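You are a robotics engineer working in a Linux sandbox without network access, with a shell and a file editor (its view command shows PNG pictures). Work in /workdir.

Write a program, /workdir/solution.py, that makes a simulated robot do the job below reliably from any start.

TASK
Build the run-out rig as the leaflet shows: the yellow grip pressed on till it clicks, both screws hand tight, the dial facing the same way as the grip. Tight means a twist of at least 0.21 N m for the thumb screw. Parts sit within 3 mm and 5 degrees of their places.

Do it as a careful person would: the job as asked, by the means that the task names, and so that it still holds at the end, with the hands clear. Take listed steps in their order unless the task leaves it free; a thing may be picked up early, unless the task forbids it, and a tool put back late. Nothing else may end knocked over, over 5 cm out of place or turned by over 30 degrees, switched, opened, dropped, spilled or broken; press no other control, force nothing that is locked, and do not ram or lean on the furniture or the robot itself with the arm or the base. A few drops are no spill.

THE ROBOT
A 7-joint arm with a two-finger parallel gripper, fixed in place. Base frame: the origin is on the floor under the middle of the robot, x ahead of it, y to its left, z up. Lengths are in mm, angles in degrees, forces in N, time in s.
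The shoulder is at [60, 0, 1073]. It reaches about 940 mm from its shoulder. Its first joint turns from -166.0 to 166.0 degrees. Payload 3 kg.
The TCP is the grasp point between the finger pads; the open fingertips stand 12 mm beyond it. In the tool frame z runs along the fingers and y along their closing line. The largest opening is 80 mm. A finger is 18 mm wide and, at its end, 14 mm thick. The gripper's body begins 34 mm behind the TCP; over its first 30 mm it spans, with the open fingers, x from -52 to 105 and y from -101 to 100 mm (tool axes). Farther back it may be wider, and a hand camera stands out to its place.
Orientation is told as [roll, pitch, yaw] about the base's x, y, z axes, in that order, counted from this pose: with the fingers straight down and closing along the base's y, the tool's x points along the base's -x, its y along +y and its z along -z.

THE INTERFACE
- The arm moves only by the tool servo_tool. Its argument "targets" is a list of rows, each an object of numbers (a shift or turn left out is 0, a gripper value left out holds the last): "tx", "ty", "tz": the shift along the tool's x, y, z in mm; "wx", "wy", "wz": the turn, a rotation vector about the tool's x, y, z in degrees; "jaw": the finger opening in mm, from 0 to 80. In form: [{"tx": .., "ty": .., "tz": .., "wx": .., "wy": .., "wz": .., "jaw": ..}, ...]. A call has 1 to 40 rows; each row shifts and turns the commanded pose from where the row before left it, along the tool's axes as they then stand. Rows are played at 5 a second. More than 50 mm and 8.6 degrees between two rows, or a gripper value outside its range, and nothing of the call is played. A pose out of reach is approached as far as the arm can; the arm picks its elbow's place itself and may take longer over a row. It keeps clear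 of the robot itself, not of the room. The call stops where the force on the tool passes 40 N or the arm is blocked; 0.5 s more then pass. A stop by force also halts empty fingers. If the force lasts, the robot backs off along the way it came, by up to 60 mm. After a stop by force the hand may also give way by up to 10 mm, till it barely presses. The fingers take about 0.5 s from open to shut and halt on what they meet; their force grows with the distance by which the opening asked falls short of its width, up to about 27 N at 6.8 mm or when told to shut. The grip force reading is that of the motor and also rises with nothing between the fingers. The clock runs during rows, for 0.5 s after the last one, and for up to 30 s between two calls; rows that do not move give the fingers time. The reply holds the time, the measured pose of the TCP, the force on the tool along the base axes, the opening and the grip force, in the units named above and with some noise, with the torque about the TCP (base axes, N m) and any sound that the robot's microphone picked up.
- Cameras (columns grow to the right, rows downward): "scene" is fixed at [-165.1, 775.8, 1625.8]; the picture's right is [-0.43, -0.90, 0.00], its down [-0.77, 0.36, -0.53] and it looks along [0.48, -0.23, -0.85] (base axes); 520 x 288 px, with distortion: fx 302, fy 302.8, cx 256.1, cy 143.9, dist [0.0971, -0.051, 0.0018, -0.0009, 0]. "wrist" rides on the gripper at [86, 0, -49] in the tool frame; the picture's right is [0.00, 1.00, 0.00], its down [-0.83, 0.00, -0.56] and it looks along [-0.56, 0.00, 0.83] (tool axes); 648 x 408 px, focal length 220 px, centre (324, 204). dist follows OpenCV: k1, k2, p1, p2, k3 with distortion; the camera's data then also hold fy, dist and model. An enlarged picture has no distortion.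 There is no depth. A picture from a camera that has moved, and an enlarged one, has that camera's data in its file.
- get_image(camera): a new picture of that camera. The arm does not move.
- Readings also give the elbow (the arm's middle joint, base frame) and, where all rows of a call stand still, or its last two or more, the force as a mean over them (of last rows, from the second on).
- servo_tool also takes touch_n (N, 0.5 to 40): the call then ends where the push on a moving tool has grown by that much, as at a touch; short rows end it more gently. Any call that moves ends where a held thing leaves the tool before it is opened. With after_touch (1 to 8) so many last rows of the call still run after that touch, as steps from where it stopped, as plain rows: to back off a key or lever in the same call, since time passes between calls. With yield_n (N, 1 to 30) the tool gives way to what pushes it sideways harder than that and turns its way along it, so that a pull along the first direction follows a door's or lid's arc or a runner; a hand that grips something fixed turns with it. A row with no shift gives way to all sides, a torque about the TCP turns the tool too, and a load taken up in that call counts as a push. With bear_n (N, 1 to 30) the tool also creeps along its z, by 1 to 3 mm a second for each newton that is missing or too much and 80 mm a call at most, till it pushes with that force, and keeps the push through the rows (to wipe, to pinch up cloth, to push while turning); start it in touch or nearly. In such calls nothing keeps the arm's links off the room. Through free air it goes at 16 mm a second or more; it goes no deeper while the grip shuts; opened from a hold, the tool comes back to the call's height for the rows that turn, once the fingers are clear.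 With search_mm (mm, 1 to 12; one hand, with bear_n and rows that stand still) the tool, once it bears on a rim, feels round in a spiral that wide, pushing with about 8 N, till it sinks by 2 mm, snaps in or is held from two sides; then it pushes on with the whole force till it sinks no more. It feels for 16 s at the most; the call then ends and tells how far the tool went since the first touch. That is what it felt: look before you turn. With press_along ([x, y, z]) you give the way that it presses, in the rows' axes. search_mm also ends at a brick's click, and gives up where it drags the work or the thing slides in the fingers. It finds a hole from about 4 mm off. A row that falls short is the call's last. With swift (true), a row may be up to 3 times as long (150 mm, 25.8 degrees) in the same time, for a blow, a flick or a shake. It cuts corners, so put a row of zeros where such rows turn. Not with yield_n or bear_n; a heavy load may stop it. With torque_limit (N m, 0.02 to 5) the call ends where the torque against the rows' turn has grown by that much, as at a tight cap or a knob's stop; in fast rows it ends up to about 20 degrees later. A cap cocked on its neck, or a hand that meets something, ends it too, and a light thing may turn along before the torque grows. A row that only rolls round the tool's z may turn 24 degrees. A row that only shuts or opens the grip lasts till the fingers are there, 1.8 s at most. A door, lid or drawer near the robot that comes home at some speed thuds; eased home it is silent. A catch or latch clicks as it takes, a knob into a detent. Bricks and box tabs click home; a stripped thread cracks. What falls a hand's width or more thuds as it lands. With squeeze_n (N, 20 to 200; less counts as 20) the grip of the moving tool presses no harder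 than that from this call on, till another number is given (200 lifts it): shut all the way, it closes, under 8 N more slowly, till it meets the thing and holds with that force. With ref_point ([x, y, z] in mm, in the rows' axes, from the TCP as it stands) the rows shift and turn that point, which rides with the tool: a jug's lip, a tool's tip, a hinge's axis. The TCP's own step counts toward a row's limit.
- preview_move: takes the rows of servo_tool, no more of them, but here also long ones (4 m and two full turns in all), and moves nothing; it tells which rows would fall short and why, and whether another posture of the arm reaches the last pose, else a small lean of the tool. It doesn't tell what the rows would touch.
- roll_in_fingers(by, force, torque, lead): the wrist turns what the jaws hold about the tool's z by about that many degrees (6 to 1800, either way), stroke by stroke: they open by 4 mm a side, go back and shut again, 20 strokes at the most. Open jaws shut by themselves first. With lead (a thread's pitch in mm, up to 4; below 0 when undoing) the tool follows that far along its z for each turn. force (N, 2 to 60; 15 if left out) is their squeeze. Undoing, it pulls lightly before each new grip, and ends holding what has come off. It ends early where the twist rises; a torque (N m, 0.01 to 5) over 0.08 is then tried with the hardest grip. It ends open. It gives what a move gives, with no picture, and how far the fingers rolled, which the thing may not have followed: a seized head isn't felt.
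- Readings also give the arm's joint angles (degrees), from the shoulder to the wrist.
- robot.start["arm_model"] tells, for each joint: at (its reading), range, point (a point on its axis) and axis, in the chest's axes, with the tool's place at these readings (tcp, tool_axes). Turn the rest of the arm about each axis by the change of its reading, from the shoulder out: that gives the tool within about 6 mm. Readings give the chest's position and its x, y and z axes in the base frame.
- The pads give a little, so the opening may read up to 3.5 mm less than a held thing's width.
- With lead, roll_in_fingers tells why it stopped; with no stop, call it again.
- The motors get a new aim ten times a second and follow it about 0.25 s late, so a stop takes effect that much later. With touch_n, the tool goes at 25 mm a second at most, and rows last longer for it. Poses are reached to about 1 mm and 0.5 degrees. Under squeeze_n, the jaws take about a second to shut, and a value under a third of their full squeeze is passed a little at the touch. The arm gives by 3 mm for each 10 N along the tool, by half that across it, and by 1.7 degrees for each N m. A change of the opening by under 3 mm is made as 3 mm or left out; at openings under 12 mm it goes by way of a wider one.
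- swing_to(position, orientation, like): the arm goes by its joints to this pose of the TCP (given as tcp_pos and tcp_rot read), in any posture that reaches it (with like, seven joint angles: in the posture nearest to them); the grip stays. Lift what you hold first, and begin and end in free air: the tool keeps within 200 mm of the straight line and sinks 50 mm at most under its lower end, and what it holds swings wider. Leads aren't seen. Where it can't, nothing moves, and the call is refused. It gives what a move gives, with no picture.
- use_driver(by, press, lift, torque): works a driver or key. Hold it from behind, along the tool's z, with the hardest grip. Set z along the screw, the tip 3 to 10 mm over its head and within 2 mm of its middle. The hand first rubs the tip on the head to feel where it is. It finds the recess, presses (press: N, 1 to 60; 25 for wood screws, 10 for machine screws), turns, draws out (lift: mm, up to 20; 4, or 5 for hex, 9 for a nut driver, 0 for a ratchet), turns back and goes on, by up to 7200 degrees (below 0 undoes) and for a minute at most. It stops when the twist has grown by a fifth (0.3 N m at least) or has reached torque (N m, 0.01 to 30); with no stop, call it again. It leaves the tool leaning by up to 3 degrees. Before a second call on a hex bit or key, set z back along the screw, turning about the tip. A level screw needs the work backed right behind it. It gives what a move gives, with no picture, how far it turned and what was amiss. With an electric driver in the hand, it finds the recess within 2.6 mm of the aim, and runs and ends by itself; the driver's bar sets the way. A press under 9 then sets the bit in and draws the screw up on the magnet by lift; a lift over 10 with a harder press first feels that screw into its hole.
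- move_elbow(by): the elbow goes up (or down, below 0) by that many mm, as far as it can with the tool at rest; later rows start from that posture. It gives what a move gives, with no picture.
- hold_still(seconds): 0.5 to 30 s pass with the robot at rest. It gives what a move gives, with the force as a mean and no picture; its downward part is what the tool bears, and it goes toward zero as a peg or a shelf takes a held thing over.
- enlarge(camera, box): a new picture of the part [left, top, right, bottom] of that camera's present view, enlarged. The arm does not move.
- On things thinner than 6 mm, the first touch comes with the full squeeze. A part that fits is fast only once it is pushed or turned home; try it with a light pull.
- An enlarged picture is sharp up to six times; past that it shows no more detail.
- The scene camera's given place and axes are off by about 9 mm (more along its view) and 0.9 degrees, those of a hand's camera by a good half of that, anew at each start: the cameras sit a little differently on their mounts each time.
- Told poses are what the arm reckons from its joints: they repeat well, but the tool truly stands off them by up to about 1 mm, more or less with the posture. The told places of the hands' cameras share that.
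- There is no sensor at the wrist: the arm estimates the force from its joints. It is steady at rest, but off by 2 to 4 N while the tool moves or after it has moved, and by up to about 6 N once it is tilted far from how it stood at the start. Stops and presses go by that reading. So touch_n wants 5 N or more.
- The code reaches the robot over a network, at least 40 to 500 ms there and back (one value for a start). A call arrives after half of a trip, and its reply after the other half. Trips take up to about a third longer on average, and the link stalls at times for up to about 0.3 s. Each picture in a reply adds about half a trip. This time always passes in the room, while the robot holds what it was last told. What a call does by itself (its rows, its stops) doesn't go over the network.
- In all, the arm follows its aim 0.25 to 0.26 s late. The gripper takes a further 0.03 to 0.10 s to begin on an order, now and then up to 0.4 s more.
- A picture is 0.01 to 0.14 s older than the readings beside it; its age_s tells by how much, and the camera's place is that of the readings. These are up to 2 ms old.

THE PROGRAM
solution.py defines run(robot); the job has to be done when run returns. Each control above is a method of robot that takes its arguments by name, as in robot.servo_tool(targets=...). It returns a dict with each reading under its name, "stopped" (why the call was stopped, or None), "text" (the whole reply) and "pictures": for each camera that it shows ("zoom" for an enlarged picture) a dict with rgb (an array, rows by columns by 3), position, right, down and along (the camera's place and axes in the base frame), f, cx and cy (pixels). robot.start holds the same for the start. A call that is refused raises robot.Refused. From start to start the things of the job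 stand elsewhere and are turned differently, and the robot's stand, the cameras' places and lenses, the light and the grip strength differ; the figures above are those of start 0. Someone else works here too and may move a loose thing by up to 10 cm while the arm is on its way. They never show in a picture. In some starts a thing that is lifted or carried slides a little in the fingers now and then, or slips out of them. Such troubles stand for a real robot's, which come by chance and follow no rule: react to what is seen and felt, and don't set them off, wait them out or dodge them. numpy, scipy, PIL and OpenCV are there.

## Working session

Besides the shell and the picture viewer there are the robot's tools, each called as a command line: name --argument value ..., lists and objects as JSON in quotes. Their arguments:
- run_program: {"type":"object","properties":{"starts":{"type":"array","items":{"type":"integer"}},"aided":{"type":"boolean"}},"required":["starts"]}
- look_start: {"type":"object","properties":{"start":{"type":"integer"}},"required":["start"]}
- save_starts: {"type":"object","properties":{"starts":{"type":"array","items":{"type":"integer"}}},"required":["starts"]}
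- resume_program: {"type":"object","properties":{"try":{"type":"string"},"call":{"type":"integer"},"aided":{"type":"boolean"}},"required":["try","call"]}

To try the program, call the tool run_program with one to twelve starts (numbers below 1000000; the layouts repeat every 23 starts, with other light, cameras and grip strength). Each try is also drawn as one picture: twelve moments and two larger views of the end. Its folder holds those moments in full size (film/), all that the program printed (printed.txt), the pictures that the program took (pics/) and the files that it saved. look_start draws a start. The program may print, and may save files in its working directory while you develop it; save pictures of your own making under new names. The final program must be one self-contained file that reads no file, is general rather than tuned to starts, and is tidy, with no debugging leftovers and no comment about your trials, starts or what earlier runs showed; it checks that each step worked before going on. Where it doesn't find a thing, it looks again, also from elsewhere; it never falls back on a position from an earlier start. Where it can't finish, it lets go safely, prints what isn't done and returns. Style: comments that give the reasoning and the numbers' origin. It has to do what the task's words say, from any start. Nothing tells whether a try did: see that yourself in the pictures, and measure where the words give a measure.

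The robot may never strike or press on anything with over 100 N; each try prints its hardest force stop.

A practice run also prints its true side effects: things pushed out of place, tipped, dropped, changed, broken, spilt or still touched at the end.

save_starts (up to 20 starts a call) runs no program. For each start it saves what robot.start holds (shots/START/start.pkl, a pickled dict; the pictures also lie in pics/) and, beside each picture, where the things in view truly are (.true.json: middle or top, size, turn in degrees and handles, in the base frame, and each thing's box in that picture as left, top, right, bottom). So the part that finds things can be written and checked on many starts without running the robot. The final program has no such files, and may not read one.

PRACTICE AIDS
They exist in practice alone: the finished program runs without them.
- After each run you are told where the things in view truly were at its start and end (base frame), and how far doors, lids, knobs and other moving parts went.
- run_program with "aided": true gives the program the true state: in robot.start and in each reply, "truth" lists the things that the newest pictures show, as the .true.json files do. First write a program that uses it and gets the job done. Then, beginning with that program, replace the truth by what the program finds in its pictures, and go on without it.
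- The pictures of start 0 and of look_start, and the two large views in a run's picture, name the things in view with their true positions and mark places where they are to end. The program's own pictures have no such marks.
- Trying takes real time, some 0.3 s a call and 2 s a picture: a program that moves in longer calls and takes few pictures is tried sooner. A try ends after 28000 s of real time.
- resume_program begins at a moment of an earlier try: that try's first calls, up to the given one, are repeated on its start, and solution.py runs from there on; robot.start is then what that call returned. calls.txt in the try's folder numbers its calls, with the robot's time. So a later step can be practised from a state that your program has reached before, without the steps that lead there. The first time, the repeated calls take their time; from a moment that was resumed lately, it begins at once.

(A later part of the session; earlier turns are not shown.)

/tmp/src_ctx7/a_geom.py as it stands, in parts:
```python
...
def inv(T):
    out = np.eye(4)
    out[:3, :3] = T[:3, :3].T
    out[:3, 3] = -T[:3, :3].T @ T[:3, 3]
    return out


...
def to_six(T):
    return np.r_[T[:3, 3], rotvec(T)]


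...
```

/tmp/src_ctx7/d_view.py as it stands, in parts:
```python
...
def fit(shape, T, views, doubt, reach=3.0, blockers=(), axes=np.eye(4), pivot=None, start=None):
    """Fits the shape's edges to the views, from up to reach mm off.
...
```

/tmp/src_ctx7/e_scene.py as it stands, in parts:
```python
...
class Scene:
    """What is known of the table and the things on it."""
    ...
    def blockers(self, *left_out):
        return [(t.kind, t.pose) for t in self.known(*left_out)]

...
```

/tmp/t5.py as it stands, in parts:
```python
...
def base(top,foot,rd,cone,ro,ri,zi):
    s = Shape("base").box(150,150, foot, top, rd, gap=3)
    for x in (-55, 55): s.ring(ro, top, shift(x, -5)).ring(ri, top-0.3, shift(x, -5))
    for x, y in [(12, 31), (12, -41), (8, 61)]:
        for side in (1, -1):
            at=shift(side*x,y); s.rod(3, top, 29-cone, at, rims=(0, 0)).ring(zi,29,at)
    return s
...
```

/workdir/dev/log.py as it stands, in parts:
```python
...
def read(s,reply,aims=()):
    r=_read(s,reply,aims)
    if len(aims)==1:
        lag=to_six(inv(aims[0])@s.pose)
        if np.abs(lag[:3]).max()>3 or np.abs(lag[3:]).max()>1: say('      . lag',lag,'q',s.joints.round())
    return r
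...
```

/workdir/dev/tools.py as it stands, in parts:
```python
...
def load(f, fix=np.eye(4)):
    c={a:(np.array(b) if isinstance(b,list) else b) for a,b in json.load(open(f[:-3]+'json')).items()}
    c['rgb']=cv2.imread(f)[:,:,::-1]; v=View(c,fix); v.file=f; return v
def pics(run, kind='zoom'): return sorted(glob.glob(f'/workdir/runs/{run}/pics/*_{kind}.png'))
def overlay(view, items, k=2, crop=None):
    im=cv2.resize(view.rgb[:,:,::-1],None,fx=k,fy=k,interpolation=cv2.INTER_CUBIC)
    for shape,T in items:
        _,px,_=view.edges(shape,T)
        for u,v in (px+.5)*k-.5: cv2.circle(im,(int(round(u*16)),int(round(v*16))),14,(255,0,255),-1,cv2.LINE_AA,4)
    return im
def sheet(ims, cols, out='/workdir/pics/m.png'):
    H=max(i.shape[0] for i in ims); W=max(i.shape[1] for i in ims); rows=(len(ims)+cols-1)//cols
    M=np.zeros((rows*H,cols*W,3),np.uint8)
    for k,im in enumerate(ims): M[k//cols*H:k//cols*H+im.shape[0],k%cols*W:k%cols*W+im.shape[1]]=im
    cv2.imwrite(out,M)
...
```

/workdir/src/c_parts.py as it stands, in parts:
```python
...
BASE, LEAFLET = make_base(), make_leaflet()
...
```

```bash
cd /workdir; cat src/c_parts.py; cat src/g_plan.py
```

```text
# ---------------------------------------------------------------- the kit

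# Sizes were measured in calibrated close-ups of the parts.
TABLE = 740.0
PLATE = 20.0                    # top of the base plate above the table
POST_X, POST_Y = 55.0, -5.0     # the pillars' counterbores; the rig's front is the base's -y
VEE_Y, STOP_Y = (31.0, -41.0), 61.0
BAR_HOLE = -75.0                # along the white block
BAR_IN_BLOCK = shift(BAR_HOLE, 0, 4)
FACING_FRONT = frame(X, Z, -Y)  # lays a part's z axis along -y
SPARE = 1.0                     # penalty of a hold that serves to move a part but not to fit it


class Kind(Shape):
    """A sort of part.

    It looks the same after a turn by `period` degrees about its z axis (0: round). rests are
    the ways it can lie on a level surface, the usual one first. holds are the places for the
    fingers: (middle of the touch, closing line, width, penalty).
    """

    def __init__(self, name, colour, period):
        super().__init__(name)
        self.colour, self.period, self.rests, self.holds = colour, period, [], []

    @cached_property
    def bulk(self):
        """Forty points spread through the part, drawn in from its surface."""
        points = np.random.default_rng(0).uniform(self.corners.min(0), self.corners.max(0), (20000, 3))
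        return points[self.contains(points, -1)][:40]

    @cached_property
    def hull(self):
        return self.skin(4)

    @cached_property
    def grasps(self):
        """Tool poses in the part's frame, with their widths and penalties."""
        out = []
        for point, line, width, penalty in self.holds:
            ahead = unit(np.cross(line, X if line is Y else Y))
            # Of a round part's two mirrored grasps one is the other, spun by half a turn.
            sides = (1,) if not self.period and line is not Z else (1, -1)
            for tilt, side in itertools.product(range(0, 360, 9), sides):
                z = carry(turn(line, tilt), ahead)
                tool = frame(np.cross(side * line, z), side * line, z, point)
                # Nearer the fingertips and their corners the hold is weaker, but they clear what the part rests on.
                for dx, dz, weak in ((0, 0, 0), (0, 3.5, 0.13), (0, 6, 0.4), (4, 3.5, 0.33), (-4, 3.5, 0.33),
                                     (6, 7, SPARE + 2), (-6, 7, SPARE + 2)):
                    out.append((tool @ shift(-dx, 0, -dz), width, penalty + weak))
        return tuple(np.array(a) for a in zip(*out))

    def twins(self, T, step=15):
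        """The poses in which the part looks as it does at T."""
        return np.array([T @ turn(Z, a) for a in range(0, 360, self.period or step)])

    def lies(self, *turns):
        for T in turns:
            x, y, _ = carry(T, self.middle)
            self.rests.append(shift(-x, -y, -carry(T, self.corners)[:, 2].min()) @ T)
        return self

    def held(self, line, width, penalty, *points):
        self.holds += [(np.array(p, float), line, width, penalty) for p in points]
        return self


def make_base():
    kind = Kind("base", "slate", 360).box(150, 150, 2, PLATE, 1, gap=3).block((-70, 70), (-70, 70), (0, 2))
    for x in (-POST_X, POST_X):
        kind.ring(10.2, PLATE, shift(x, POST_Y)).ring(9.2, PLATE - 0.3, shift(x, POST_Y))
    for (x, y), side in itertools.product([(12, VEE_Y[0]), (12, VEE_Y[1]), (8, STOP_Y)], (1, -1)):
        kind.rod(3, PLATE, 29, shift(side * x, y), rims=(0, 1.3))
    return kind.lies(UP)


def make_holder(name, colour, height, holes):
    kind = Kind(name, colour, 360).box(200, 56, 0, height, 1, gap=2)
    for x, radius in holes:
        kind.ring(radius, height, shift(x))
    return kind.held(Y, 56, 0, *((x, 0, height - 10) for x in (0, -35, 35))).lies(UP)


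def make_leaflet():
    board = shift(y=-96.5, z=2) @ turn(X, 60)
    kind = Kind("leaflet", "white", 360).block((-210, 210), (0, 302), (-3, 0), board)
    corners = [(-210, 0, 0), (210, 0, 0), (210, 302, 0), (-210, 302, 0)]
    for a, b in zip(corners, corners[1:] + corners[:1]):
        kind.line(a, b, board, gap=5)
    kind.core = carry(board, (0, 20, 0))    # often only its foot is in view
    return kind.block((-210, 210), (-92, 96.5), (0, 2)).lies(UP)


def make_vee():
    kind = Kind("vee block", "steel", 180)
    kind.wire([(-20, 0), (20, 0), (20, 33), (15, 33), (0, 18), (-15, 33), (-20, 33)], -11, 11, FACING_FRONT)
    for half in (UP, turn(Z, 180)):
        kind.solid([(0, 0), (20, 0), (20, 33), (15, 33), (0, 18)], -11, 11, half @ FACING_FRONT)
        kind.hole(3.6, 0, half @ shift(12))
    kind.held(X, 40, 0, (0, 0, 19)).held(Y, 22, 0.3, (0, 0, 14)).held(X, 40, SPARE, (0, 5, 26), (0, 5, 7))
    kind.held(Z, 33, SPARE + 2, (16, 0, 16.5), (16, 4, 16.5), (16, -4, 16.5))
    return kind.lies(UP, turn(X, 90), turn(Y, 90), OVER)


def make_stop():
    kind = Kind("end stop", "red", 180).box(30, 16, 0, 38, 1)
    for x in (-8, 8):       # only the holes tell which way up it is, so they are sampled closely
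        kind.hole(3.6, 0, shift(x), gap=0.6)
    kind.held(X, 30, 0, (0, 0, 24)).held(Y, 16, 0.3, (0, 0, 24))
    kind.held(X, 30, SPARE, (0, 3, 31), (0, 3, 7)).held(Y, 16, SPARE, (8, 0, 31), (8, 0, 7))
    kind.held(Z, 38, SPARE + 1, (0, 0, 19), (8, 0, 19))
    return kind.lies(UP, turn(X, 90), turn(Y, 90), OVER)


def make_bar():
    kind = Kind("test bar", "steel", 0).rod(6, 0, 134, rims=(0.8, 0.5)).rod(4, 134, 148, rims=(None, 1.2))
    kind.held(Y, 12, 0, (0, 0, 64)).held(Y, 12, 0.3, (0, 0, 72), (0, 0, 54))
    kind.held(Y, 12, SPARE, (0, 0, 32), (0, 0, 105)).held(Y, 12, SPARE + 1, (0, 0, 10), (0, 0, 126))
    return kind.lies(turn(Y, 90))


def make_grip():
    kind = Kind("grip", "yellow", 0).rod(15.2, 0, 18, rims=(1.2, 1.2)).hole(4.5, 0, gap=0.5)
    kind.held(Y, 30, 0, (0, 0, 9)).held(Y, 30, 0.2, (0, 0, 13)).held(Z, 18, SPARE + 1, (0, 0, 9))
    return kind.lies(UP, OVER, turn(Y, 90))


def make_pillar():
    kind = Kind("pillar", "blue", 0).rod(9, 0, 52, rims=(1, 0.5)).rod(6, 52, 59, rims=(0, 1)).ring(3.8, 59)
    kind.held(Y, 18, 0, (0, 0, 40)).held(Y, 18, SPARE, (0, 0, 8), (0, 0, 24)).held(Z, 59, SPARE, (0, 0, 29.5))
    return kind.lies(UP, turn(Y, 90), OVER)


def make_bridge():
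    kind = Kind("bridge", "black", 180).box(140, 26, 0, 12, 0.8, gap=2)
    for (x, radius), z in itertools.product([(-POST_X, 7.1), (0, 8.1), (POST_X, 7.1)], (0, 12)):
        kind.ring(radius, z, shift(x))
    kind.held(Y, 26, 0, (0, 0, 8)).held(Y, 26, 0.8, (22, 0, 8), (-22, 0, 8)).held(Z, 12, 0.5, (20, 0, 6))
    return kind.lies(UP, turn(X, 90))


def make_screw():
    kind = Kind("thumb screw", "steel", 0).rod(2.9, 0, 69, rims=(1.2, 0)).ring(2.9, 15).rod(9.45, 69, 77)
    kind.rod(13.9, 77, 90, rims=(0, 1.5))
    kind.held(Y, 28, 0, (0, 0, 83.5)).held(Y, 6, SPARE, (0, 0, 55)).held(Z, 21, SPARE, (9, 0, 79.5), (-9, 0, 79.5))
    return kind.lies(turn(Y, 81.8), OVER)


def make_bush():
    kind = Kind("bush", "brass", 0).rod(7, 0, 11, rims=(0.8, 0)).rod(11, 11, 23, rims=(0.8, 0.8))
    kind.ring(5.7, 23).ring(4.1, 22.4).ring(4.1, 0)
    kind.held(Y, 22, 0, (0, 0, 18)).held(Y, 14, SPARE, (0, 0, 3)).held(Z, 23, SPARE + 1, (0, 0, 11.5))
    return kind.lies(UP, OVER, turn(Y, 90))


def make_dial():
    body = shift(z=71) @ FACING_FRONT
    kind = Kind("dial", "white", 360).rod(2, 0, 14, rims=(0.8, None)).rod(4, 14, 37, rims=(0.8, 0))
    kind.rod(7.5, 37, 46, rims=(0, None)).rod(4, 96, 106, rims=(None, 0.5))
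    kind.rod(28, 4.5, 9.5, body, rims=(0, None)).ring(25.3, 10, body).rod(26.7, -10, 4.5, body, rims=(0, None))
    kind.held(X, 56, 0, (0, -4, 71)).held(X, 56, 0.6, (0, 1, 71)).held(Y, 20, 0.5, (0, 0, 80))
    for slant in (-50, -25, 25, 50):
        kind.held(carry(turn(Y, slant), X), 56, SPARE, (0, -4, 71))
    return kind.lies(turn(X, -90), turn(X, 90))


UP, OVER = np.eye(4), turn(X, 180)
BASE, LEAFLET = make_base(), make_leaflet()
WHITE_BLOCK = make_holder("white block", "white", 30, [(BAR_HOLE, 7), (-20, 10), (30, 10), (78, 8)])
BLACK_BLOCK = make_holder("black block", "black", 42, [(-75, 4), (-10, 4), (65, 5)])
HOLDERS = WHITE_BLOCK, BLACK_BLOCK
FIXTURES = LEAFLET, BASE, *HOLDERS
VEE, STOP, BAR, GRIP, PILLAR = make_vee(), make_stop(), make_bar(), make_grip(), make_pillar()
BRIDGE, SCREW, BUSH, DIAL = make_bridge(), make_screw(), make_bush(), make_dial()


# ---------------------------------------------------------------- choosing grasps

class Transfer:
    """One carry: the tool's pose in the part, the part's width there, its goal, and the opening to let go with."""

    def __init__(self, grasp, width, goal, release, final, cost):
        self.grasp, self.width, self.goal, self.release = grasp, width, goal, min(80.0, release)
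        self.final, self.cost = final, cost


def levelled(tools):
    """The tool poses, with closing lines that slope by 17 to 40 degrees turned to a slope of 12."""
    line, out = tools[:, :3, 1], tools.copy()
    slope = np.degrees(np.arcsin(np.clip(line[:, 2:], -1, 1)))
    excess = np.where((np.abs(slope) > 17) & (np.abs(slope) < 40), slope - 12 * np.sign(slope), 0)
    out[:, :3, :3] = Rotation.from_rotvec(excess * unit(np.cross(Z, line)), degrees=True).as_matrix() @ tools[:, :3, :3]
    return out


class Planner:
    """Finds the next carry of a part, by way of a free spot on the table if one grasp can't do."""

    REGRASP = 3.0       # what setting a part down and taking it anew costs, on the scale of Linkage.cost

    def __init__(self, linkage, scene):
        self.linkage, self.scene = linkage, scene

    def relief(self, thing, pose):
        return Relief([*self.scene.known(thing), Thing(thing.kind, pose)])

    def approaches(self, relief, tools, widths, askew):
        """Costs, finger gaps and tool poses for these grasps.

        A part that lies askew is met by fingers that are more level and open wider; they square it as they shut.
        """
        if not askew:
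            return (*self.linkage.cost(relief, tools, widths), tools)
        tools, extras = levelled(tools), np.array([0, 4, 8])
        costs, gaps = np.transpose([self.linkage.cost(relief, tools, np.minimum(widths + 2 * extra, 70))
                                    for extra in extras], (1, 2, 0))
        best = np.arange(len(tools)), (costs + 0.1 * extras).argmin(1)
        return costs[best], (gaps + extras)[best], tools

    def options(self, thing, poses, run_up=None, askew=False):
        """For each grasp: the least cost over these equivalent poses, that pose, and the finger gap."""
        grasps, widths, _ = thing.kind.grasps
        relief, widths = self.relief(thing, poses[0]), np.tile(widths, len(poses))
        costs, gaps, tools = self.approaches(relief, (poses[:, None] @ grasps).reshape(-1, 4, 4), widths, askew)
        if run_up is not None:
            ok = np.isfinite(costs)
            costs[ok] = np.maximum(costs[ok], self.linkage.cost(relief, shift(*run_up) @ tools[ok], widths[ok])[0])
        best = costs.reshape(len(poses), -1).argmin(0)
        pick = best * len(grasps) + np.arange(len(grasps))
        return costs[pick], poses[best], gaps[pick]

    def seatings(self, thing, seats, run_up):
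        """The options at the part's seats, without the grasps that can't fit it."""
        kind = thing.kind
        grasps, _, penalties = kind.grasps
        each = [self.options(thing, kind.twins(seat), run_up) for seat, _ in seats]
        costs = np.array([cost + extra for (cost, _, _), (_, extra) in zip(each, seats)])
        best = costs.argmin(0), np.arange(len(grasps))
        cost = np.where(penalties < SPARE, costs[best], np.inf)
        way_in = np.array([seats[0][0]] + ([] if run_up is None else [shift(*run_up) @ seats[0][0]]))
        if Relief(self.scene.loose(thing)).room(way_in, kind.hull, 3).min() < 3:
            cost += np.inf
        sight = np.degrees(np.arccos(unit((grasps @ CAMERA)[:, :3, 3])[:, 2]))
        if kind in (SCREW, DIAL):
            # The camera has to see the long tip past the head, yet not square from the side,
            # whence it can't tell how far off the tip is.
            cost += np.where(sight < 25, np.inf, np.clip(sight - 60, 0, None) / 15)
        if kind is GRIP:    # seen along its axis, it doesn't show how it is tilted
            cost += np.clip(np.abs(sight - 90) - 65, 0, None) / 8
        if kind is BAR:     # it shouldn't point straight at the camera
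            cost += np.clip(30 - np.linalg.norm((grasps @ CAMERA)[:, :2, 3], axis=1), 0, None) / 10
        return cost, np.array([e[1] for e in each])[best], np.array([e[2] for e in each])[best]

    def free_spot(self, thing):
        """A place on the table that is easy to reach and far from everything else."""
        relief = Relief(self.scene.known(thing))
        free = cv2.distanceTransform((relief.height < TABLE + 1).astype(np.uint8), cv2.DIST_L2, 5)
        low, high = self.scene.outline.min(0), self.scene.outline.max(0)
        spots = np.mgrid[low[0]:high[0]:10, low[1]:high[1]:10, TABLE:TABLE + 1].reshape(3, -1).T
        room = np.minimum(np.minimum(free[relief.cells(spots)], self.scene.inset(spots) + 10), 140)
        far = np.linalg.norm((spots - self.linkage.shoulder)[:, :2], axis=1)
        away = np.linalg.norm(spots - self.scene.base.middle, axis=1)
        return spots[(room - 0.3 * np.clip(np.abs(far - 570) - 70, 0, None) - 0.06 * away).argmax()]

    def stages(self, thing):
        """The ways to lay the part on a free spot, each as its equivalent poses."""
        kind, spot = thing.kind, self.free_spot(thing)
        places = [shift(*spot) @ turn(Z, heading(spot - self.linkage.shoulder))]
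        if kind is BAR:     # slanting fingertips reach below it, so it is let go just over the table
            places = [shift(z=5) @ places[0]]
        if kind in (GRIP, BUSH, STOP, VEE):     # these are so low that the hand can turn them only on a raised place
            places += [block.pose @ shift(x, 0, height) for block in self.scene.known()
                       for holder, x, height in ((BLACK_BLOCK, -42, 42), (BLACK_BLOCK, 28, 42), (WHITE_BLOCK, -49, 30))
                       if block.kind is holder]
        for place, rest in itertools.product(places, kind.rests):
            upright = abs(rest[2, 2]) > 0.99
            for yaw in [0] if upright and not kind.period else range(0, kind.period if upright else 360, 90):
                yield kind.twins(place @ turn(Z, yaw) @ rest, 45 if upright else 180)

    def transfer(self, thing, seats, run_up=None):
        """The first carry of the cheapest way to one of the seats, given as (pose, extra cost).

        With no seats, it is a carry to a free spot.
        """
        grasps, widths, penalties = thing.kind.grasps

        def link(a, b):
            return (a[0] + b[0] + penalties).min()

        start, goal = self.options(thing, thing.kind.twins(thing.pose), askew=thing.askew), None
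        if np.isinf(start[0].min()):
            return None
        if seats:
            goal = self.seatings(thing, seats, run_up)
            ends, togo = [goal], [0.0]
            if link(start, goal) > start[0].min() + goal[0].min() + self.REGRASP + 0.5:
                stages = [self.options(thing, poses) for poses in self.stages(thing)]
                ends, togo = ends + stages, np.r_[0, np.full(len(stages), np.inf)]
                links = self.REGRASP + np.array([[link(stage, end) for end in ends] for stage in stages])
                for _ in range(4):      # turning a low part over takes up to four changes of grasp
                    togo[1:] = (links + togo).min(1)
        else:
            ends = [self.options(thing, poses) for poses in self.stages(thing)]
            togo = [0.0] * len(ends)
        totals = [link(start, end) + rest for end, rest in zip(ends, togo)]
        if np.isinf(min(totals)):
            return None
        end = ends[np.argmin(totals)]
        k = (start[0] + end[0] + penalties).argmin()
        twin = inv(thing.pose) @ start[1][k]
        return Transfer(twin @ grasps[k], widths[k], end[1][k] @ inv(twin), widths[k] + 2 * end[2][k], end is goal,
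                        min(totals))

    def hindrance(self, part, seats, run_up):
        """The carry that gets out of the way what keeps a part from being fitted, as (thing, transfer)."""
        scene, spots = self.scene, (part.middle, seats[0][0][:3, 3])

        def is_free():
            return self.transfer(part, seats, run_up) is not None

        neighbours = sorted(scene.loose(part), key=lambda t: min(map(t.distance, spots)))[:6]
        for k, other in enumerate(neighbours):
            gone = dict.fromkeys(t for t in neighbours[:k] if t.kind not in HOLDERS and t.kind is not BAR)
            with scene.supposing(gone):
                if gone and is_free():
                    break
                with scene.supposing({other: None}):
                    if not is_free():
                        continue
            spot = min(spots, key=other.distance)
            riders = [] if other.kind in HOLDERS else scene.riders(other)
            for thing in riders or [other] + [t for t in scene.loose() if t.kind in HOLDERS and other in scene.riders(t)]:
                plan = self.nudge(thing, other, spot, gone, is_free) if thing.kind in HOLDERS else self.transfer(thing, [])
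                if plan:
                    return thing, plan
        return None

    def nudge(self, block, offender, spot, gone, is_free):
        """A drag of a holder block that takes the offender (itself or a rider) far enough from a spot.

        A block has to end within 50 mm and 30 degrees of where it stood.
        """
        scene, (grasps, widths, penalties) = self.scene, block.kind.grasps
        train, block.home = [block, *scene.riders(block)], block.pose if block.home is None else block.home
        relief, skin = Relief(scene.known(*train)), block.kind.skin(6) + Z
        goals = [about(carry(block.home, block.kind.middle), shift(*carry(turn(Z, way), 45 * X)) @ turn(Z, yaw)) @ block.home
                 for way in range(0, 360, 30) for yaw in (0, -12, 12, -25, 25)]
        goals = [G for G in goals if not near(G, block.pose, 8, 6)
                 and relief.room(np.array([between(block.pose, G, s) for s in (0.5, 1)]), skin, 3).min() > 0]
        points = carry(inv(block.pose) @ offender.pose, offender.kind.bulk)
        goals.sort(key=lambda G: -np.linalg.norm(carry(G, points) - spot, axis=1).min())
        start = self.options(block, block.pose[None])

        def dragged(G):
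            return {t: G @ inv(block.pose) @ t.pose for t in train}

        # A drag that would do even if it fell somewhat short comes first.
        for share, goal in itertools.product((0.87, 1), goals[:10]):
            with scene.supposing(dragged(goal)):
                end = self.options(block, goal[None])
            costs = start[0] + end[0] + penalties
            k = costs.argmin()
            with scene.supposing({**dragged(between(block.home, goal, share)), **gone}):
                if np.isfinite(costs[k]) and is_free():
                    return Transfer(grasps[k], widths[k], goal, widths[k] + 2 * end[2][k], False, costs[k])
        return None

    def shove(self, thing):
        """A push with the shut fingers that slides a part to where they can take it, as (tool, shift); or None."""
        kind, others, best = thing.kind, Relief(self.scene.known(thing)), (np.inf, None)
        if np.isfinite(self.options(thing, kind.twins(thing.pose), askew=thing.askew)[0].min()):
            return None     # what is lacking is not a grasp
        relief, hull = self.relief(thing, thing.pose), carry(thing.pose, kind.hull)
        middle, tips = carry(thing.pose, kind.bulk).mean(0), carry_all(np.array(finger_poses(UP, 0)), FINGER.corners)
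        for bearing in range(0, 360, 15):
            way, tools = carry(turn(Z, bearing), X), []
            # A side of the fingertips meets the part low down, on the line through its middle.
            for yaw, tilt in itertools.product(range(0, 360, 90), (0, 20, -20, 40)):
                tool = turn(Z, bearing + yaw) @ turn(Y, tilt) @ TOOL_DOWN
                level = hull[:, 2].min() + 3.3 - carry(tool, tips)[..., 2].min()
                line = np.array([shift(*(*middle[:2], level) - back * way) @ tool for back in range(10, 110, 3)])
                clear = np.flatnonzero(finger_room(Relief([thing]), line, 5, 3) > 0)
                tools.append(line[clear[0] if len(clear) else -1])
            tools = np.array(tools)
            costs = self.linkage.cost(relief, tools, np.zeros(len(tools)))[0]
            for length in range(10, 130, 10):
                move = shift(*length * way)
                costs = np.maximum(costs, self.linkage.cost(others, move @ tools, np.zeros(len(tools)))[0])
                if (np.isinf(costs.min()) or others.room((move @ thing.pose)[None], kind.hull, 0)[0] < -2
                        or self.scene.inset(middle + length * way) < 50):
                    break
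                if length % 30 == 0 and costs.min() + length / 30 < best[0]:
                    cost = (self.options(thing, kind.twins(move @ thing.pose))[0] + kind.grasps[2]).min()
                    best = min(best, (costs.min() + length / 30 + cost, (tools[costs.argmin()], move)), key=lambda b: b[0])
        return best[1]

    def resting_place(self, thing, held, width):
        """A pose on a free spot in which to lay a part down just as it is held; None if there is none."""
        spot, best = self.free_spot(thing), (np.inf, None)
        relief = Relief(self.scene.known(thing))
        for rest in thing.kind.rests:
            poses = np.array([shift(*spot) @ turn(Z, yaw) @ T for yaw in range(0, 360, 20)
                              for T in thing.kind.twins(rest, 10)])
            costs = self.linkage.cost(relief, shift(z=3) @ poses @ inv(held), np.full(len(poses), width))[0]
            best = min(best, (costs.min(), poses[costs.argmin()]), key=lambda b: b[0])
        return best[1]

    def twist(self, thing, grasps, width, swing):
        """The best of the grasps from which the hand can swing over a range of angles about the part's z axis."""
        turns = np.array([thing.pose @ turn(Z, a) for a in np.linspace(*swing, 1 + int(np.ceil(np.ptp(swing) / 12)))])
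        poses = (turns @ np.array(grasps)[:, None]).reshape(-1, 4, 4)
        costs = self.linkage.cost(Relief(self.scene.known(thing)), poses, np.full(len(poses), width))[0]
        costs = costs.reshape(len(grasps), -1).max(1)
        q7 = self.linkage.inverse(poses)[0][:, 6].reshape(len(grasps), -1)
        costs[(np.abs(np.diff(q7)) > 90).any(1)] = np.inf       # it would pass the last joint's end
        return grasps[costs.argmin()] if np.isfinite(costs.min()) else None
```

```bash
cd /workdir; cat dev/sub.py; cp -r src /tmp/src_ctx8; grep -v '      \.' runs/029_start121/log.txt | grep -E 'place|hunt|SETBACK|=====|FORCED|NO PLAN|shove' | cut -c1-210 | sed -n 18,90p
```

```text
def sub(p,a,b,n=1):
    p=p if '/' in p else [f for f in __import__('glob').glob('/workdir/src/*.py') if f.split('/')[-1].startswith(p+'_')][0]
    s=open(p).read(); assert s.count(a)>=1,(p,a); open(p,'w').write(s.replace(a,b) if n==0 else s.replace(a,b,n))
def cut(p,a,b,new):
    p=p if '/' in p else [f for f in __import__('glob').glob('/workdir/src/*.py') if f.split('/')[-1].startswith(p+'_')][0]
    s=open(p).read(); i=s.index(a); j=s.index(b,i); open(p,'w').write(s[:i]+new+s[j:])
[28]   place vee block ([218.0, 536.0, 757.0], [0.0, -0.0, 1.0], '0.95 0.37')
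[28]   place thumb screw ([356.0, 189.0, 750.0], [-0.3, -0.9, 0.1], '1.13 0.49')
[28]   place thumb screw ([942.0, 541.0, 750.0], [0.7, -0.7, 0.1], '0.88 0.29')
[28] ===== fitting the rear vee block
[38] FORCED DROP vee block 8 16 [322.3 496.5 813.4]
[41] SETBACK the vee block was dropped
[61]   place grip ([412.0, 278.0, 749.0], [0.0, -0.0, 1.0], '0.94 0.44')
[61]   place bush ([157.0, 595.0, 751.0], [-0.0, -0.0, 1.0], '0.95 0.37')
[61]   place pillar ([510.0, 517.0, 769.0], [-0.0, -0.0, 1.0], '0.90 0.32')
[61]   place test bar ([276.0, 743.0, 819.0], [0.0, -0.0, 1.0], '0.92 0.40')
[61]   place vee block ([298.0, 495.0, 750.0], [-0.7, 0.7, 0.0], '0.92 0.38')
[61]   place thumb screw ([630.0, 491.0, 776.0], [-0.5, 0.9, 0.1], '0.89 0.22')
[68]   hunt vee block last [336.4 489.3 811.8] (array([297.5, 491. , 750.7]), array([0., 1., 0.]), np.False_, '1.31 0.82') cpu 10 [([297.0, 492.0, 751.0], 90), ([42.0, 541.0, 756.0], 0), ([318.0, 679.0, 755.0],
[68] ===== fitting the rear vee block
[78] SETBACK the vee block has slipped out of the fingers
[119]   place bush NOT FOUND
[119]   place pillar ([512.0, 518.0, 769.0], [0.0, -0.0, 1.0], '0.97 0.37')
[119]   place pillar ([569.0, 477.0, 769.0], [-0.0, -0.0, 1.0], '0.95 0.37')
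[119]   place test bar ([277.0, 743.0, 818.0], [0.0, -0.0, 1.0], '0.93 0.44')
[119]   place vee block ([41.0, 542.0, 755.0], [-0.0, 0.0, 1.0], '1.08 0.48')
[119]   place vee block ([298.0, 497.0, 751.0], [-0.7, 0.8, 0.0], '0.95 0.37')
[119]   place thumb screw ([523.0, 77.0, 761.0], [0.3, -1.0, 0.1], '0.91 0.33')
[126]   hunt vee block last [298.6 493.4 795.1] (array([298. , 494.5, 750.7]), array([0., 1., 0.]), np.False_, '1.27 0.78') cpu 106 [([297.0, 495.0, 751.0], 90), ([42.0, 541.0, 756.0], 0), ([318.0, 679.0, 755.0
[126] ===== fitting the rear vee block
[169] ===== fitting the front vee block
[179] SETBACK the vee block has slipped out of the fingers
[199]   place grip ([412.0, 278.0, 749.0], [0.0, -0.0, 1.0], '0.95 0.45')
[199]   place bush ([158.0, 595.0, 751.0], [-0.0, -0.0, 1.0], '0.94 0.37')
[199]   place pillar ([564.0, 475.0, 770.0], [-0.0, -0.0, 1.0], '0.90 0.29')
[199]   place pillar ([510.0, 516.0, 769.0], [-0.0, -0.0, 1.0], '0.89 0.30')
[199]   place test bar ([276.0, 743.0, 819.0], [0.0, -0.0, 1.0], '0.92 0.40')
[199]   place vee block ([40.0, 542.0, 756.0], [-0.0, 0.0, 1.0], '1.00 0.38')
[199]   place thumb screw NOT FOUND
[206]   hunt vee block last [ 41.1 542.6 798.2] (array([ 41.2, 542.5, 756.3]), array([-0., -0.,  1.]), np.False_, '1.31 0.81') cpu 4 [([417.0, 437.0, 776.0], 0), ([41.0, 542.0, 756.0], 0), ([318.0, 679.0, 755.0
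[206] ===== fitting the front vee block
[216] FORCED DROP vee block 6 18 [141.7 547.3 809.3]
[219] SETBACK the vee block was dropped
[260]   place bridge ([534.0, 103.0, 748.0], [0.0, -0.0, 1.0], '1.20 0.64')
[260]   place bush NOT FOUND
[260]   place pillar ([511.0, 518.0, 770.0], [0.0, -0.0, 1.0], '0.96 0.35')
[260]   place pillar ([562.0, 482.0, 769.0], [0.0, -0.0, 1.0], '0.88 0.28')
[260]   place test bar ([276.0, 743.0, 818.0], [0.0, -0.0, 1.0], '0.97 0.43')
[260]   place vee block ([128.0, 546.0, 757.0], [0.0, -0.0, 1.0], '1.00 0.38')
[260]   place thumb screw ([520.0, 83.0, 763.0], [0.3, -1.0, 0.1], '0.94 0.33')
[267]   hunt vee block last [162.  545.5 807.8] (array([128.3, 545.6, 757.3]), array([-0.,  0.,  1.]), np.False_, '1.13 0.60') cpu 107 [([417.0, 437.0, 776.0], 0), ([128.0, 547.0, 756.0], 0), ([318.0, 679.0, 75
[267] ===== fitting the front vee block
[291] ===== fitting the end stop
[326] ===== fitting the test bar
[338] FORCED DROP test bar 21 36 [355.5 581.4 855.5]
[341] SETBACK the test bar was dropped
[363]   place bush ([158.0, 595.0, 751.0], [-0.0, -0.0, 1.0], '0.97 0.40')
[363]   place pillar ([563.0, 477.0, 770.0], [-0.0, 0.0, 1.0], '0.29 0.37')
[363]   place test bar ([395.0, 581.0, 745.0], [1.0, 0.3, 0.0], '1.10 0.49')
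[363]   place thumb screw NOT FOUND
[370]   hunt test bar last [354.6 565.9 848.9] (array([391. , 577.8, 743.1]), array([-1. , -0.2,  0. ]), np.False_, '1.21 0.63') cpu 20 [([391.0, 576.0, 746.0], 90)]
[370] ===== fitting the test bar
[370]   next_carry test bar NO PLAN cpu 0.3
[372]   next_carry test bar NO PLAN cpu 0.3
[372] SETBACK no grasp reaches the test bar
[416]   place bush ([157.0, 594.0, 752.0], [0.0, -0.0, 1.0], '0.89 0.31')
[416]   place pillar ([512.0, 517.0, 770.0], [0.0, 0.0, 1.0], '0.98 0.38')
[416]   place pillar ([565.0, 475.0, 770.0], [0.0, 0.0, 1.0], '0.90 0.30')
[416]   place thumb screw NOT FOUND
[416] ===== fitting the test bar
[416]   next_carry test bar NO PLAN cpu 0.3
[418]   next_carry test bar NO PLAN cpu 0.3
[418] SETBACK no grasp reaches the test bar
[462]   place bush NOT FOUND
[462]   place pillar ([564.0, 475.0, 770.0], [0.0, 0.0, 1.0], '0.92 0.32')
[462]   place thumb screw ([521.0, 83.0, 764.0], [0.3, -1.0, 0.1], '0.93 0.34')
[462] ===== fitting the test bar
[462]   next_carry test bar NO PLAN cpu 0.3
[464]   next_carry test bar NO PLAN cpu 0.3
```

```bash
cd /workdir; grep -v '      \.' runs/029_start121/log.txt | sed -n 1,24p | cut -c1-200; cat > dev/t121.py <<'E'
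exec(open('/workdir/dev/tools.py').read())
run='029_start121'
d=pickle.load(open(f'/workdir/runs/{run}/t00.pkl','rb'))
V=[load(f,d['fix']) for f in pics(run)[:8]]
sc=Scene(); sc.tones,sc.outline=d['tones'],d['outline']
for t,(p,s) in zip(sc.things,d['things']): t.pose=p
print(V[0].size,V[0].f,sc.tones)
sheet([overlay(v,sc.blockers(),1) if k%2 else v.rgb[:,:,::-1] for k,v in enumerate([V[1],V[1],V[4],V[4],V[6],V[6]])],2)
E
OMP_NUM_THREADS=1 python3 dev/t121.py
```

```text
[0] ===== finding the parts
[18]   place leaflet ([568.0, 678.0, 880.0], [0.0, -0.0, 1.0], '1.42 0.95')
[18]   place base ([398.0, 459.0, 756.0], [0.0, -0.0, 1.0], '1.37 0.75')
[18]   place white block ([321.0, 678.0, 758.0], [-0.0, -0.0, 1.0], '1.42 0.86')
[18]   place black block ([533.0, 278.0, 762.0], [-0.0, -0.0, 1.0], '1.38 0.84')
[28]   calibrate [-1.1  1.1  1.9  0.3  0.5 -0.7] cpu 6.7
[28]   place leaflet ([565.0, 681.0, 872.0], [0.0, -0.0, 1.0], '1.12 0.64')
[28]   place white block ([319.0, 682.0, 755.0], [0.0, -0.0, 1.0], '1.09 0.54')
[28]   place black block ([532.0, 280.0, 758.0], [0.0, -0.0, 1.0], '1.06 0.51')
[28]   place bridge ([534.0, 103.0, 746.0], [0.0, -0.0, 1.0], '1.13 0.59')
[28]   place dial ([678.0, 234.0, 751.0], [0.8, 0.6, 0.0], '1.04 0.44')
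[28]   place end stop ([246.0, 399.0, 759.0], [-0.0, 0.0, 1.0], '1.08 0.50')
[28]   place grip ([412.0, 278.0, 749.0], [0.0, -0.0, 1.0], '0.95 0.46')
[28]   place bush NOT FOUND
[28]   place pillar ([562.0, 480.0, 769.0], [-0.0, -0.0, 1.0], '0.95 0.32')
[28]   place pillar ([510.0, 515.0, 769.0], [0.0, -0.0, 1.0], '0.86 0.29')
[28]   place test bar ([276.0, 743.0, 818.0], [0.0, -0.0, 1.0], '0.95 0.43')
[28]   place vee block ([45.0, 541.0, 755.0], [0.0, 0.0, 1.0], '1.00 0.40')
[28]   place vee block ([218.0, 536.0, 757.0], [0.0, -0.0, 1.0], '0.95 0.37')
[28]   place thumb screw ([356.0, 189.0, 750.0], [-0.3, -0.9, 0.1], '1.13 0.49')
[28]   place thumb screw ([942.0, 541.0, 750.0], [0.7, -0.7, 0.1], '0.88 0.29')
[28] SAVED t00 real 306 cpu 175
[28] ===== fitting the rear vee block
[28]   next_carry rear vee block vee block cost 0.0 final True w 40 rel 58.0 tilts 0 0 goal [418.  437.7 760. ] cpu 0.5
[648 408] 332.9 [ 4.85  0.25 -0.22]
```

View /workdir/pics/m.png

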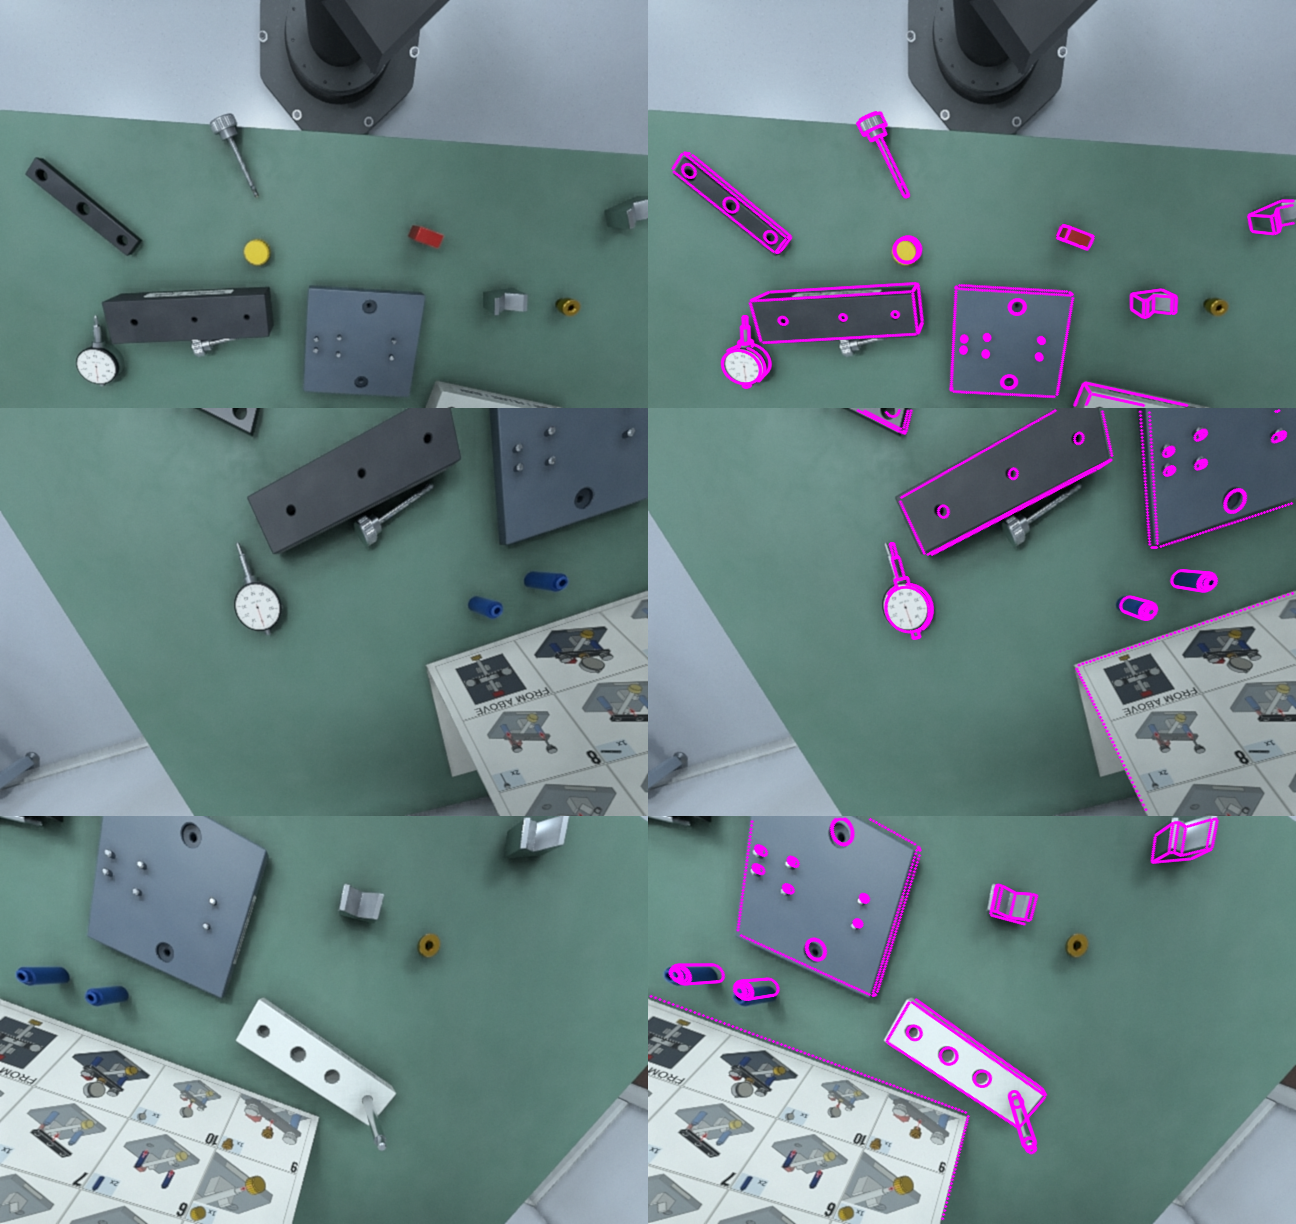

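```bash
cd /workdir; sed -n 1,45p runs/029_start121/log.txt | cut -c1-220; cat > dev/t121.py <<'E'
exec(open('/workdir/dev/tools.py').read())
run='029_start121'
d=pickle.load(open(f'/workdir/runs/{run}/t00.pkl','rb'))
V=[load(f,d['fix']) for f in pics(run)[8:13]]
print([v.file[-12:] for v in V])
sc=Scene(); sc.tones,sc.outline=d['tones'],d['outline']
for t,(p,s) in zip(sc.things,d['things']): t.pose=p
for v in V:
    f=fit(BASE,sc.base.pose,[v],[5,5,8,.6,.6,2],4); print(f.support,f.proof,to_six(inv(sc.base.pose)@f.pose),v.eye-sc.base.middle)
sheet([overlay(v,[(BASE,sc.base.pose)],1) for k,v in enumerate(V)],2)
E
OMP_NUM_THREADS=1 python3 dev/t121.py
```

```text
[0] ===== finding the parts
[1]       . servo 18 t 4.4 p [86.7, 448.5, 1100.1] F [2.7, 1.3, 0.3] w 80.0 
[2]       . swing 0 t 6.8 p [86.9, 448.5, 1100.0] F [2.1, -0.7, 2.5] w 80.0 
[4]       . servo 11 t 10.6 p [357.8, 336.5, 1099.9] F [1.4, -1.3, 0.5] w 80.0 
[6]       . servo 11 t 14.4 p [501.7, 81.5, 1100.5] F [2.2, -0.1, -0.5] w 80.0 
[7]       . swing 0 t 16.5 p [501.9, 82.3, 1099.7] F [3.7, -1.0, 1.1] w 80.0 
[9]       . servo 10 t 20.1 p [744.0, 78.5, 1109.4] F [1.6, 1.4, -0.5] w 80.0 
[11]       . servo 10 t 23.7 p [670.5, 318.4, 1109.9] F [2.6, -0.1, 0.2] w 80.0 
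[13]       . servo 10 t 27.2 p [515.8, 516.2, 1110.1] F [3.7, -0.2, 1.3] w 80.0 
[15]       . servo 10 t 30.7 p [300.6, 644.7, 1109.5] F [2.7, -0.2, 0.7] w 80.0 
[17]       . servo 10 t 34.3 p [53.4, 688.0, 1109.2] F [3.6, -1.2, 1.0] w 80.0 
[18]   place leaflet ([568.0, 678.0, 880.0], [0.0, -0.0, 1.0], '1.42 0.95')
[18]   place base ([398.0, 459.0, 756.0], [0.0, -0.0, 1.0], '1.37 0.75')
[18]   place white block ([321.0, 678.0, 758.0], [-0.0, -0.0, 1.0], '1.42 0.86')
[18]   place black block ([533.0, 278.0, 762.0], [-0.0, -0.0, 1.0], '1.38 0.84')
[19]       . servo 17 t 49.4 p [316.2, 361.4, 925.8] F [1.7, 1.1, 2.0] w 80.0 
[21]       . servo 16 t 55.4 p [296.5, 504.6, 925.1] F [1.1, -0.8, 0.3] w 80.0 
[23]       . servo 28 t 63.8 p [458.6, 342.6, 926.2] F [0.2, 1.4, -0.1] w 80.0 
[25]       . servo 14 t 69.2 p [513.3, 475.3, 925.3] F [1.3, -2.1, 0.2] w 80.0 
[27]       . servo 13 t 74.6 p [399.3, 615.6, 874.2] F [1.9, -0.9, 0.7] w 80.0 
[28]   calibrate [-1.1  1.1  1.9  0.3  0.5 -0.7] cpu 6.7
[28]   place leaflet ([565.0, 681.0, 872.0], [0.0, -0.0, 1.0], '1.12 0.64')
[28]   place white block ([319.0, 682.0, 755.0], [0.0, -0.0, 1.0], '1.09 0.54')
[28]   place black block ([532.0, 280.0, 758.0], [0.0, -0.0, 1.0], '1.06 0.51')
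[28]   place bridge ([534.0, 103.0, 746.0], [0.0, -0.0, 1.0], '1.13 0.59')
[28]   place dial ([678.0, 234.0, 751.0], [0.8, 0.6, 0.0], '1.04 0.44')
[28]   place end stop ([246.0, 399.0, 759.0], [-0.0, 0.0, 1.0], '1.08 0.50')
[28]   place grip ([412.0, 278.0, 749.0], [0.0, -0.0, 1.0], '0.95 0.46')
[28]   place bush NOT FOUND
[28]   place pillar ([562.0, 480.0, 769.0], [-0.0, -0.0, 1.0], '0.95 0.32')
[28]   place pillar ([510.0, 515.0, 769.0], [0.0, -0.0, 1.0], '0.86 0.29')
[28]   place test bar ([276.0, 743.0, 818.0], [0.0, -0.0, 1.0], '0.95 0.43')
[28]   place vee block ([45.0, 541.0, 755.0], [0.0, 0.0, 1.0], '1.00 0.40')
[28]   place vee block ([218.0, 536.0, 757.0], [0.0, -0.0, 1.0], '0.95 0.37')
[28]   place thumb screw ([356.0, 189.0, 750.0], [-0.3, -0.9, 0.1], '1.13 0.49')
[28]   place thumb screw ([942.0, 541.0, 750.0], [0.7, -0.7, 0.1], '0.88 0.29')
[28] SAVED t00 real 306 cpu 175
[28] ===== fitting the rear vee block
[28]   next_carry rear vee block vee block cost 0.0 final True w 40 rel 58.0 tilts 0 0 goal [418.  437.7 760. ] cpu 0.5
[29]       . servo 1 t 106.2 p [399.4, 615.5, 874.2] F [2.0, -0.8, 0.5] w 80.0 
[30]       . servo 12 t 109.6 p [219.0, 534.3, 828.8] F [2.1, 1.0, -1.3] w 80.0 
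[31]   confirm vee block merit 1.32 pf 0.88 n 210 [-0.8 -0.7 -0.8] [0. 0. 1.]
[32]       . servo 1 t 112.7 p [219.0, 534.3, 828.8] F [2.1, 0.9, -1.2] w 58.0 
[33]       . servo 4 touch_n=10 t 114.7 p [215.9, 535.1, 803.0] F [2.8, 1.2, 0.5] w 58.0 
[34]       . servo 2 touch_n=10 t 116.1 p [216.7, 534.9, 791.2] F [1.9, 1.2, 0.0] w 58.0 
['026_zoom.png', '029_zoom.png', '032_zoom.png', '035_zoom.png', '038_zoom.png']
0.7858289930555555 0.719244068287037 [ 0.01  0.29  0.37  0.01 -0.01 -0.03] [-138.27 -158.18  218.56]
0.8276877761413843 0.7487478803991393 [-0.53  0.9  -0.75  0.19  0.14 -0.07] [-171.71   86.28  217.87]
0.7820324005891016 0.7073729659742037 [-0.28  0.48  0.17 -0.    0.21  0.05] [ 106.55 -189.02  218.67]
0.8321964529331515 0.766953617944236 [-0.32  0.41 -0.54 -0.02  0.01 -0.04] [199.2   38.6  218.26]
0.807016567416958 0.7450344699246066 [-0.6   0.54 -0.42 -0.04  0.11  0.1 ] [  2.76 251.36 134.89]
```

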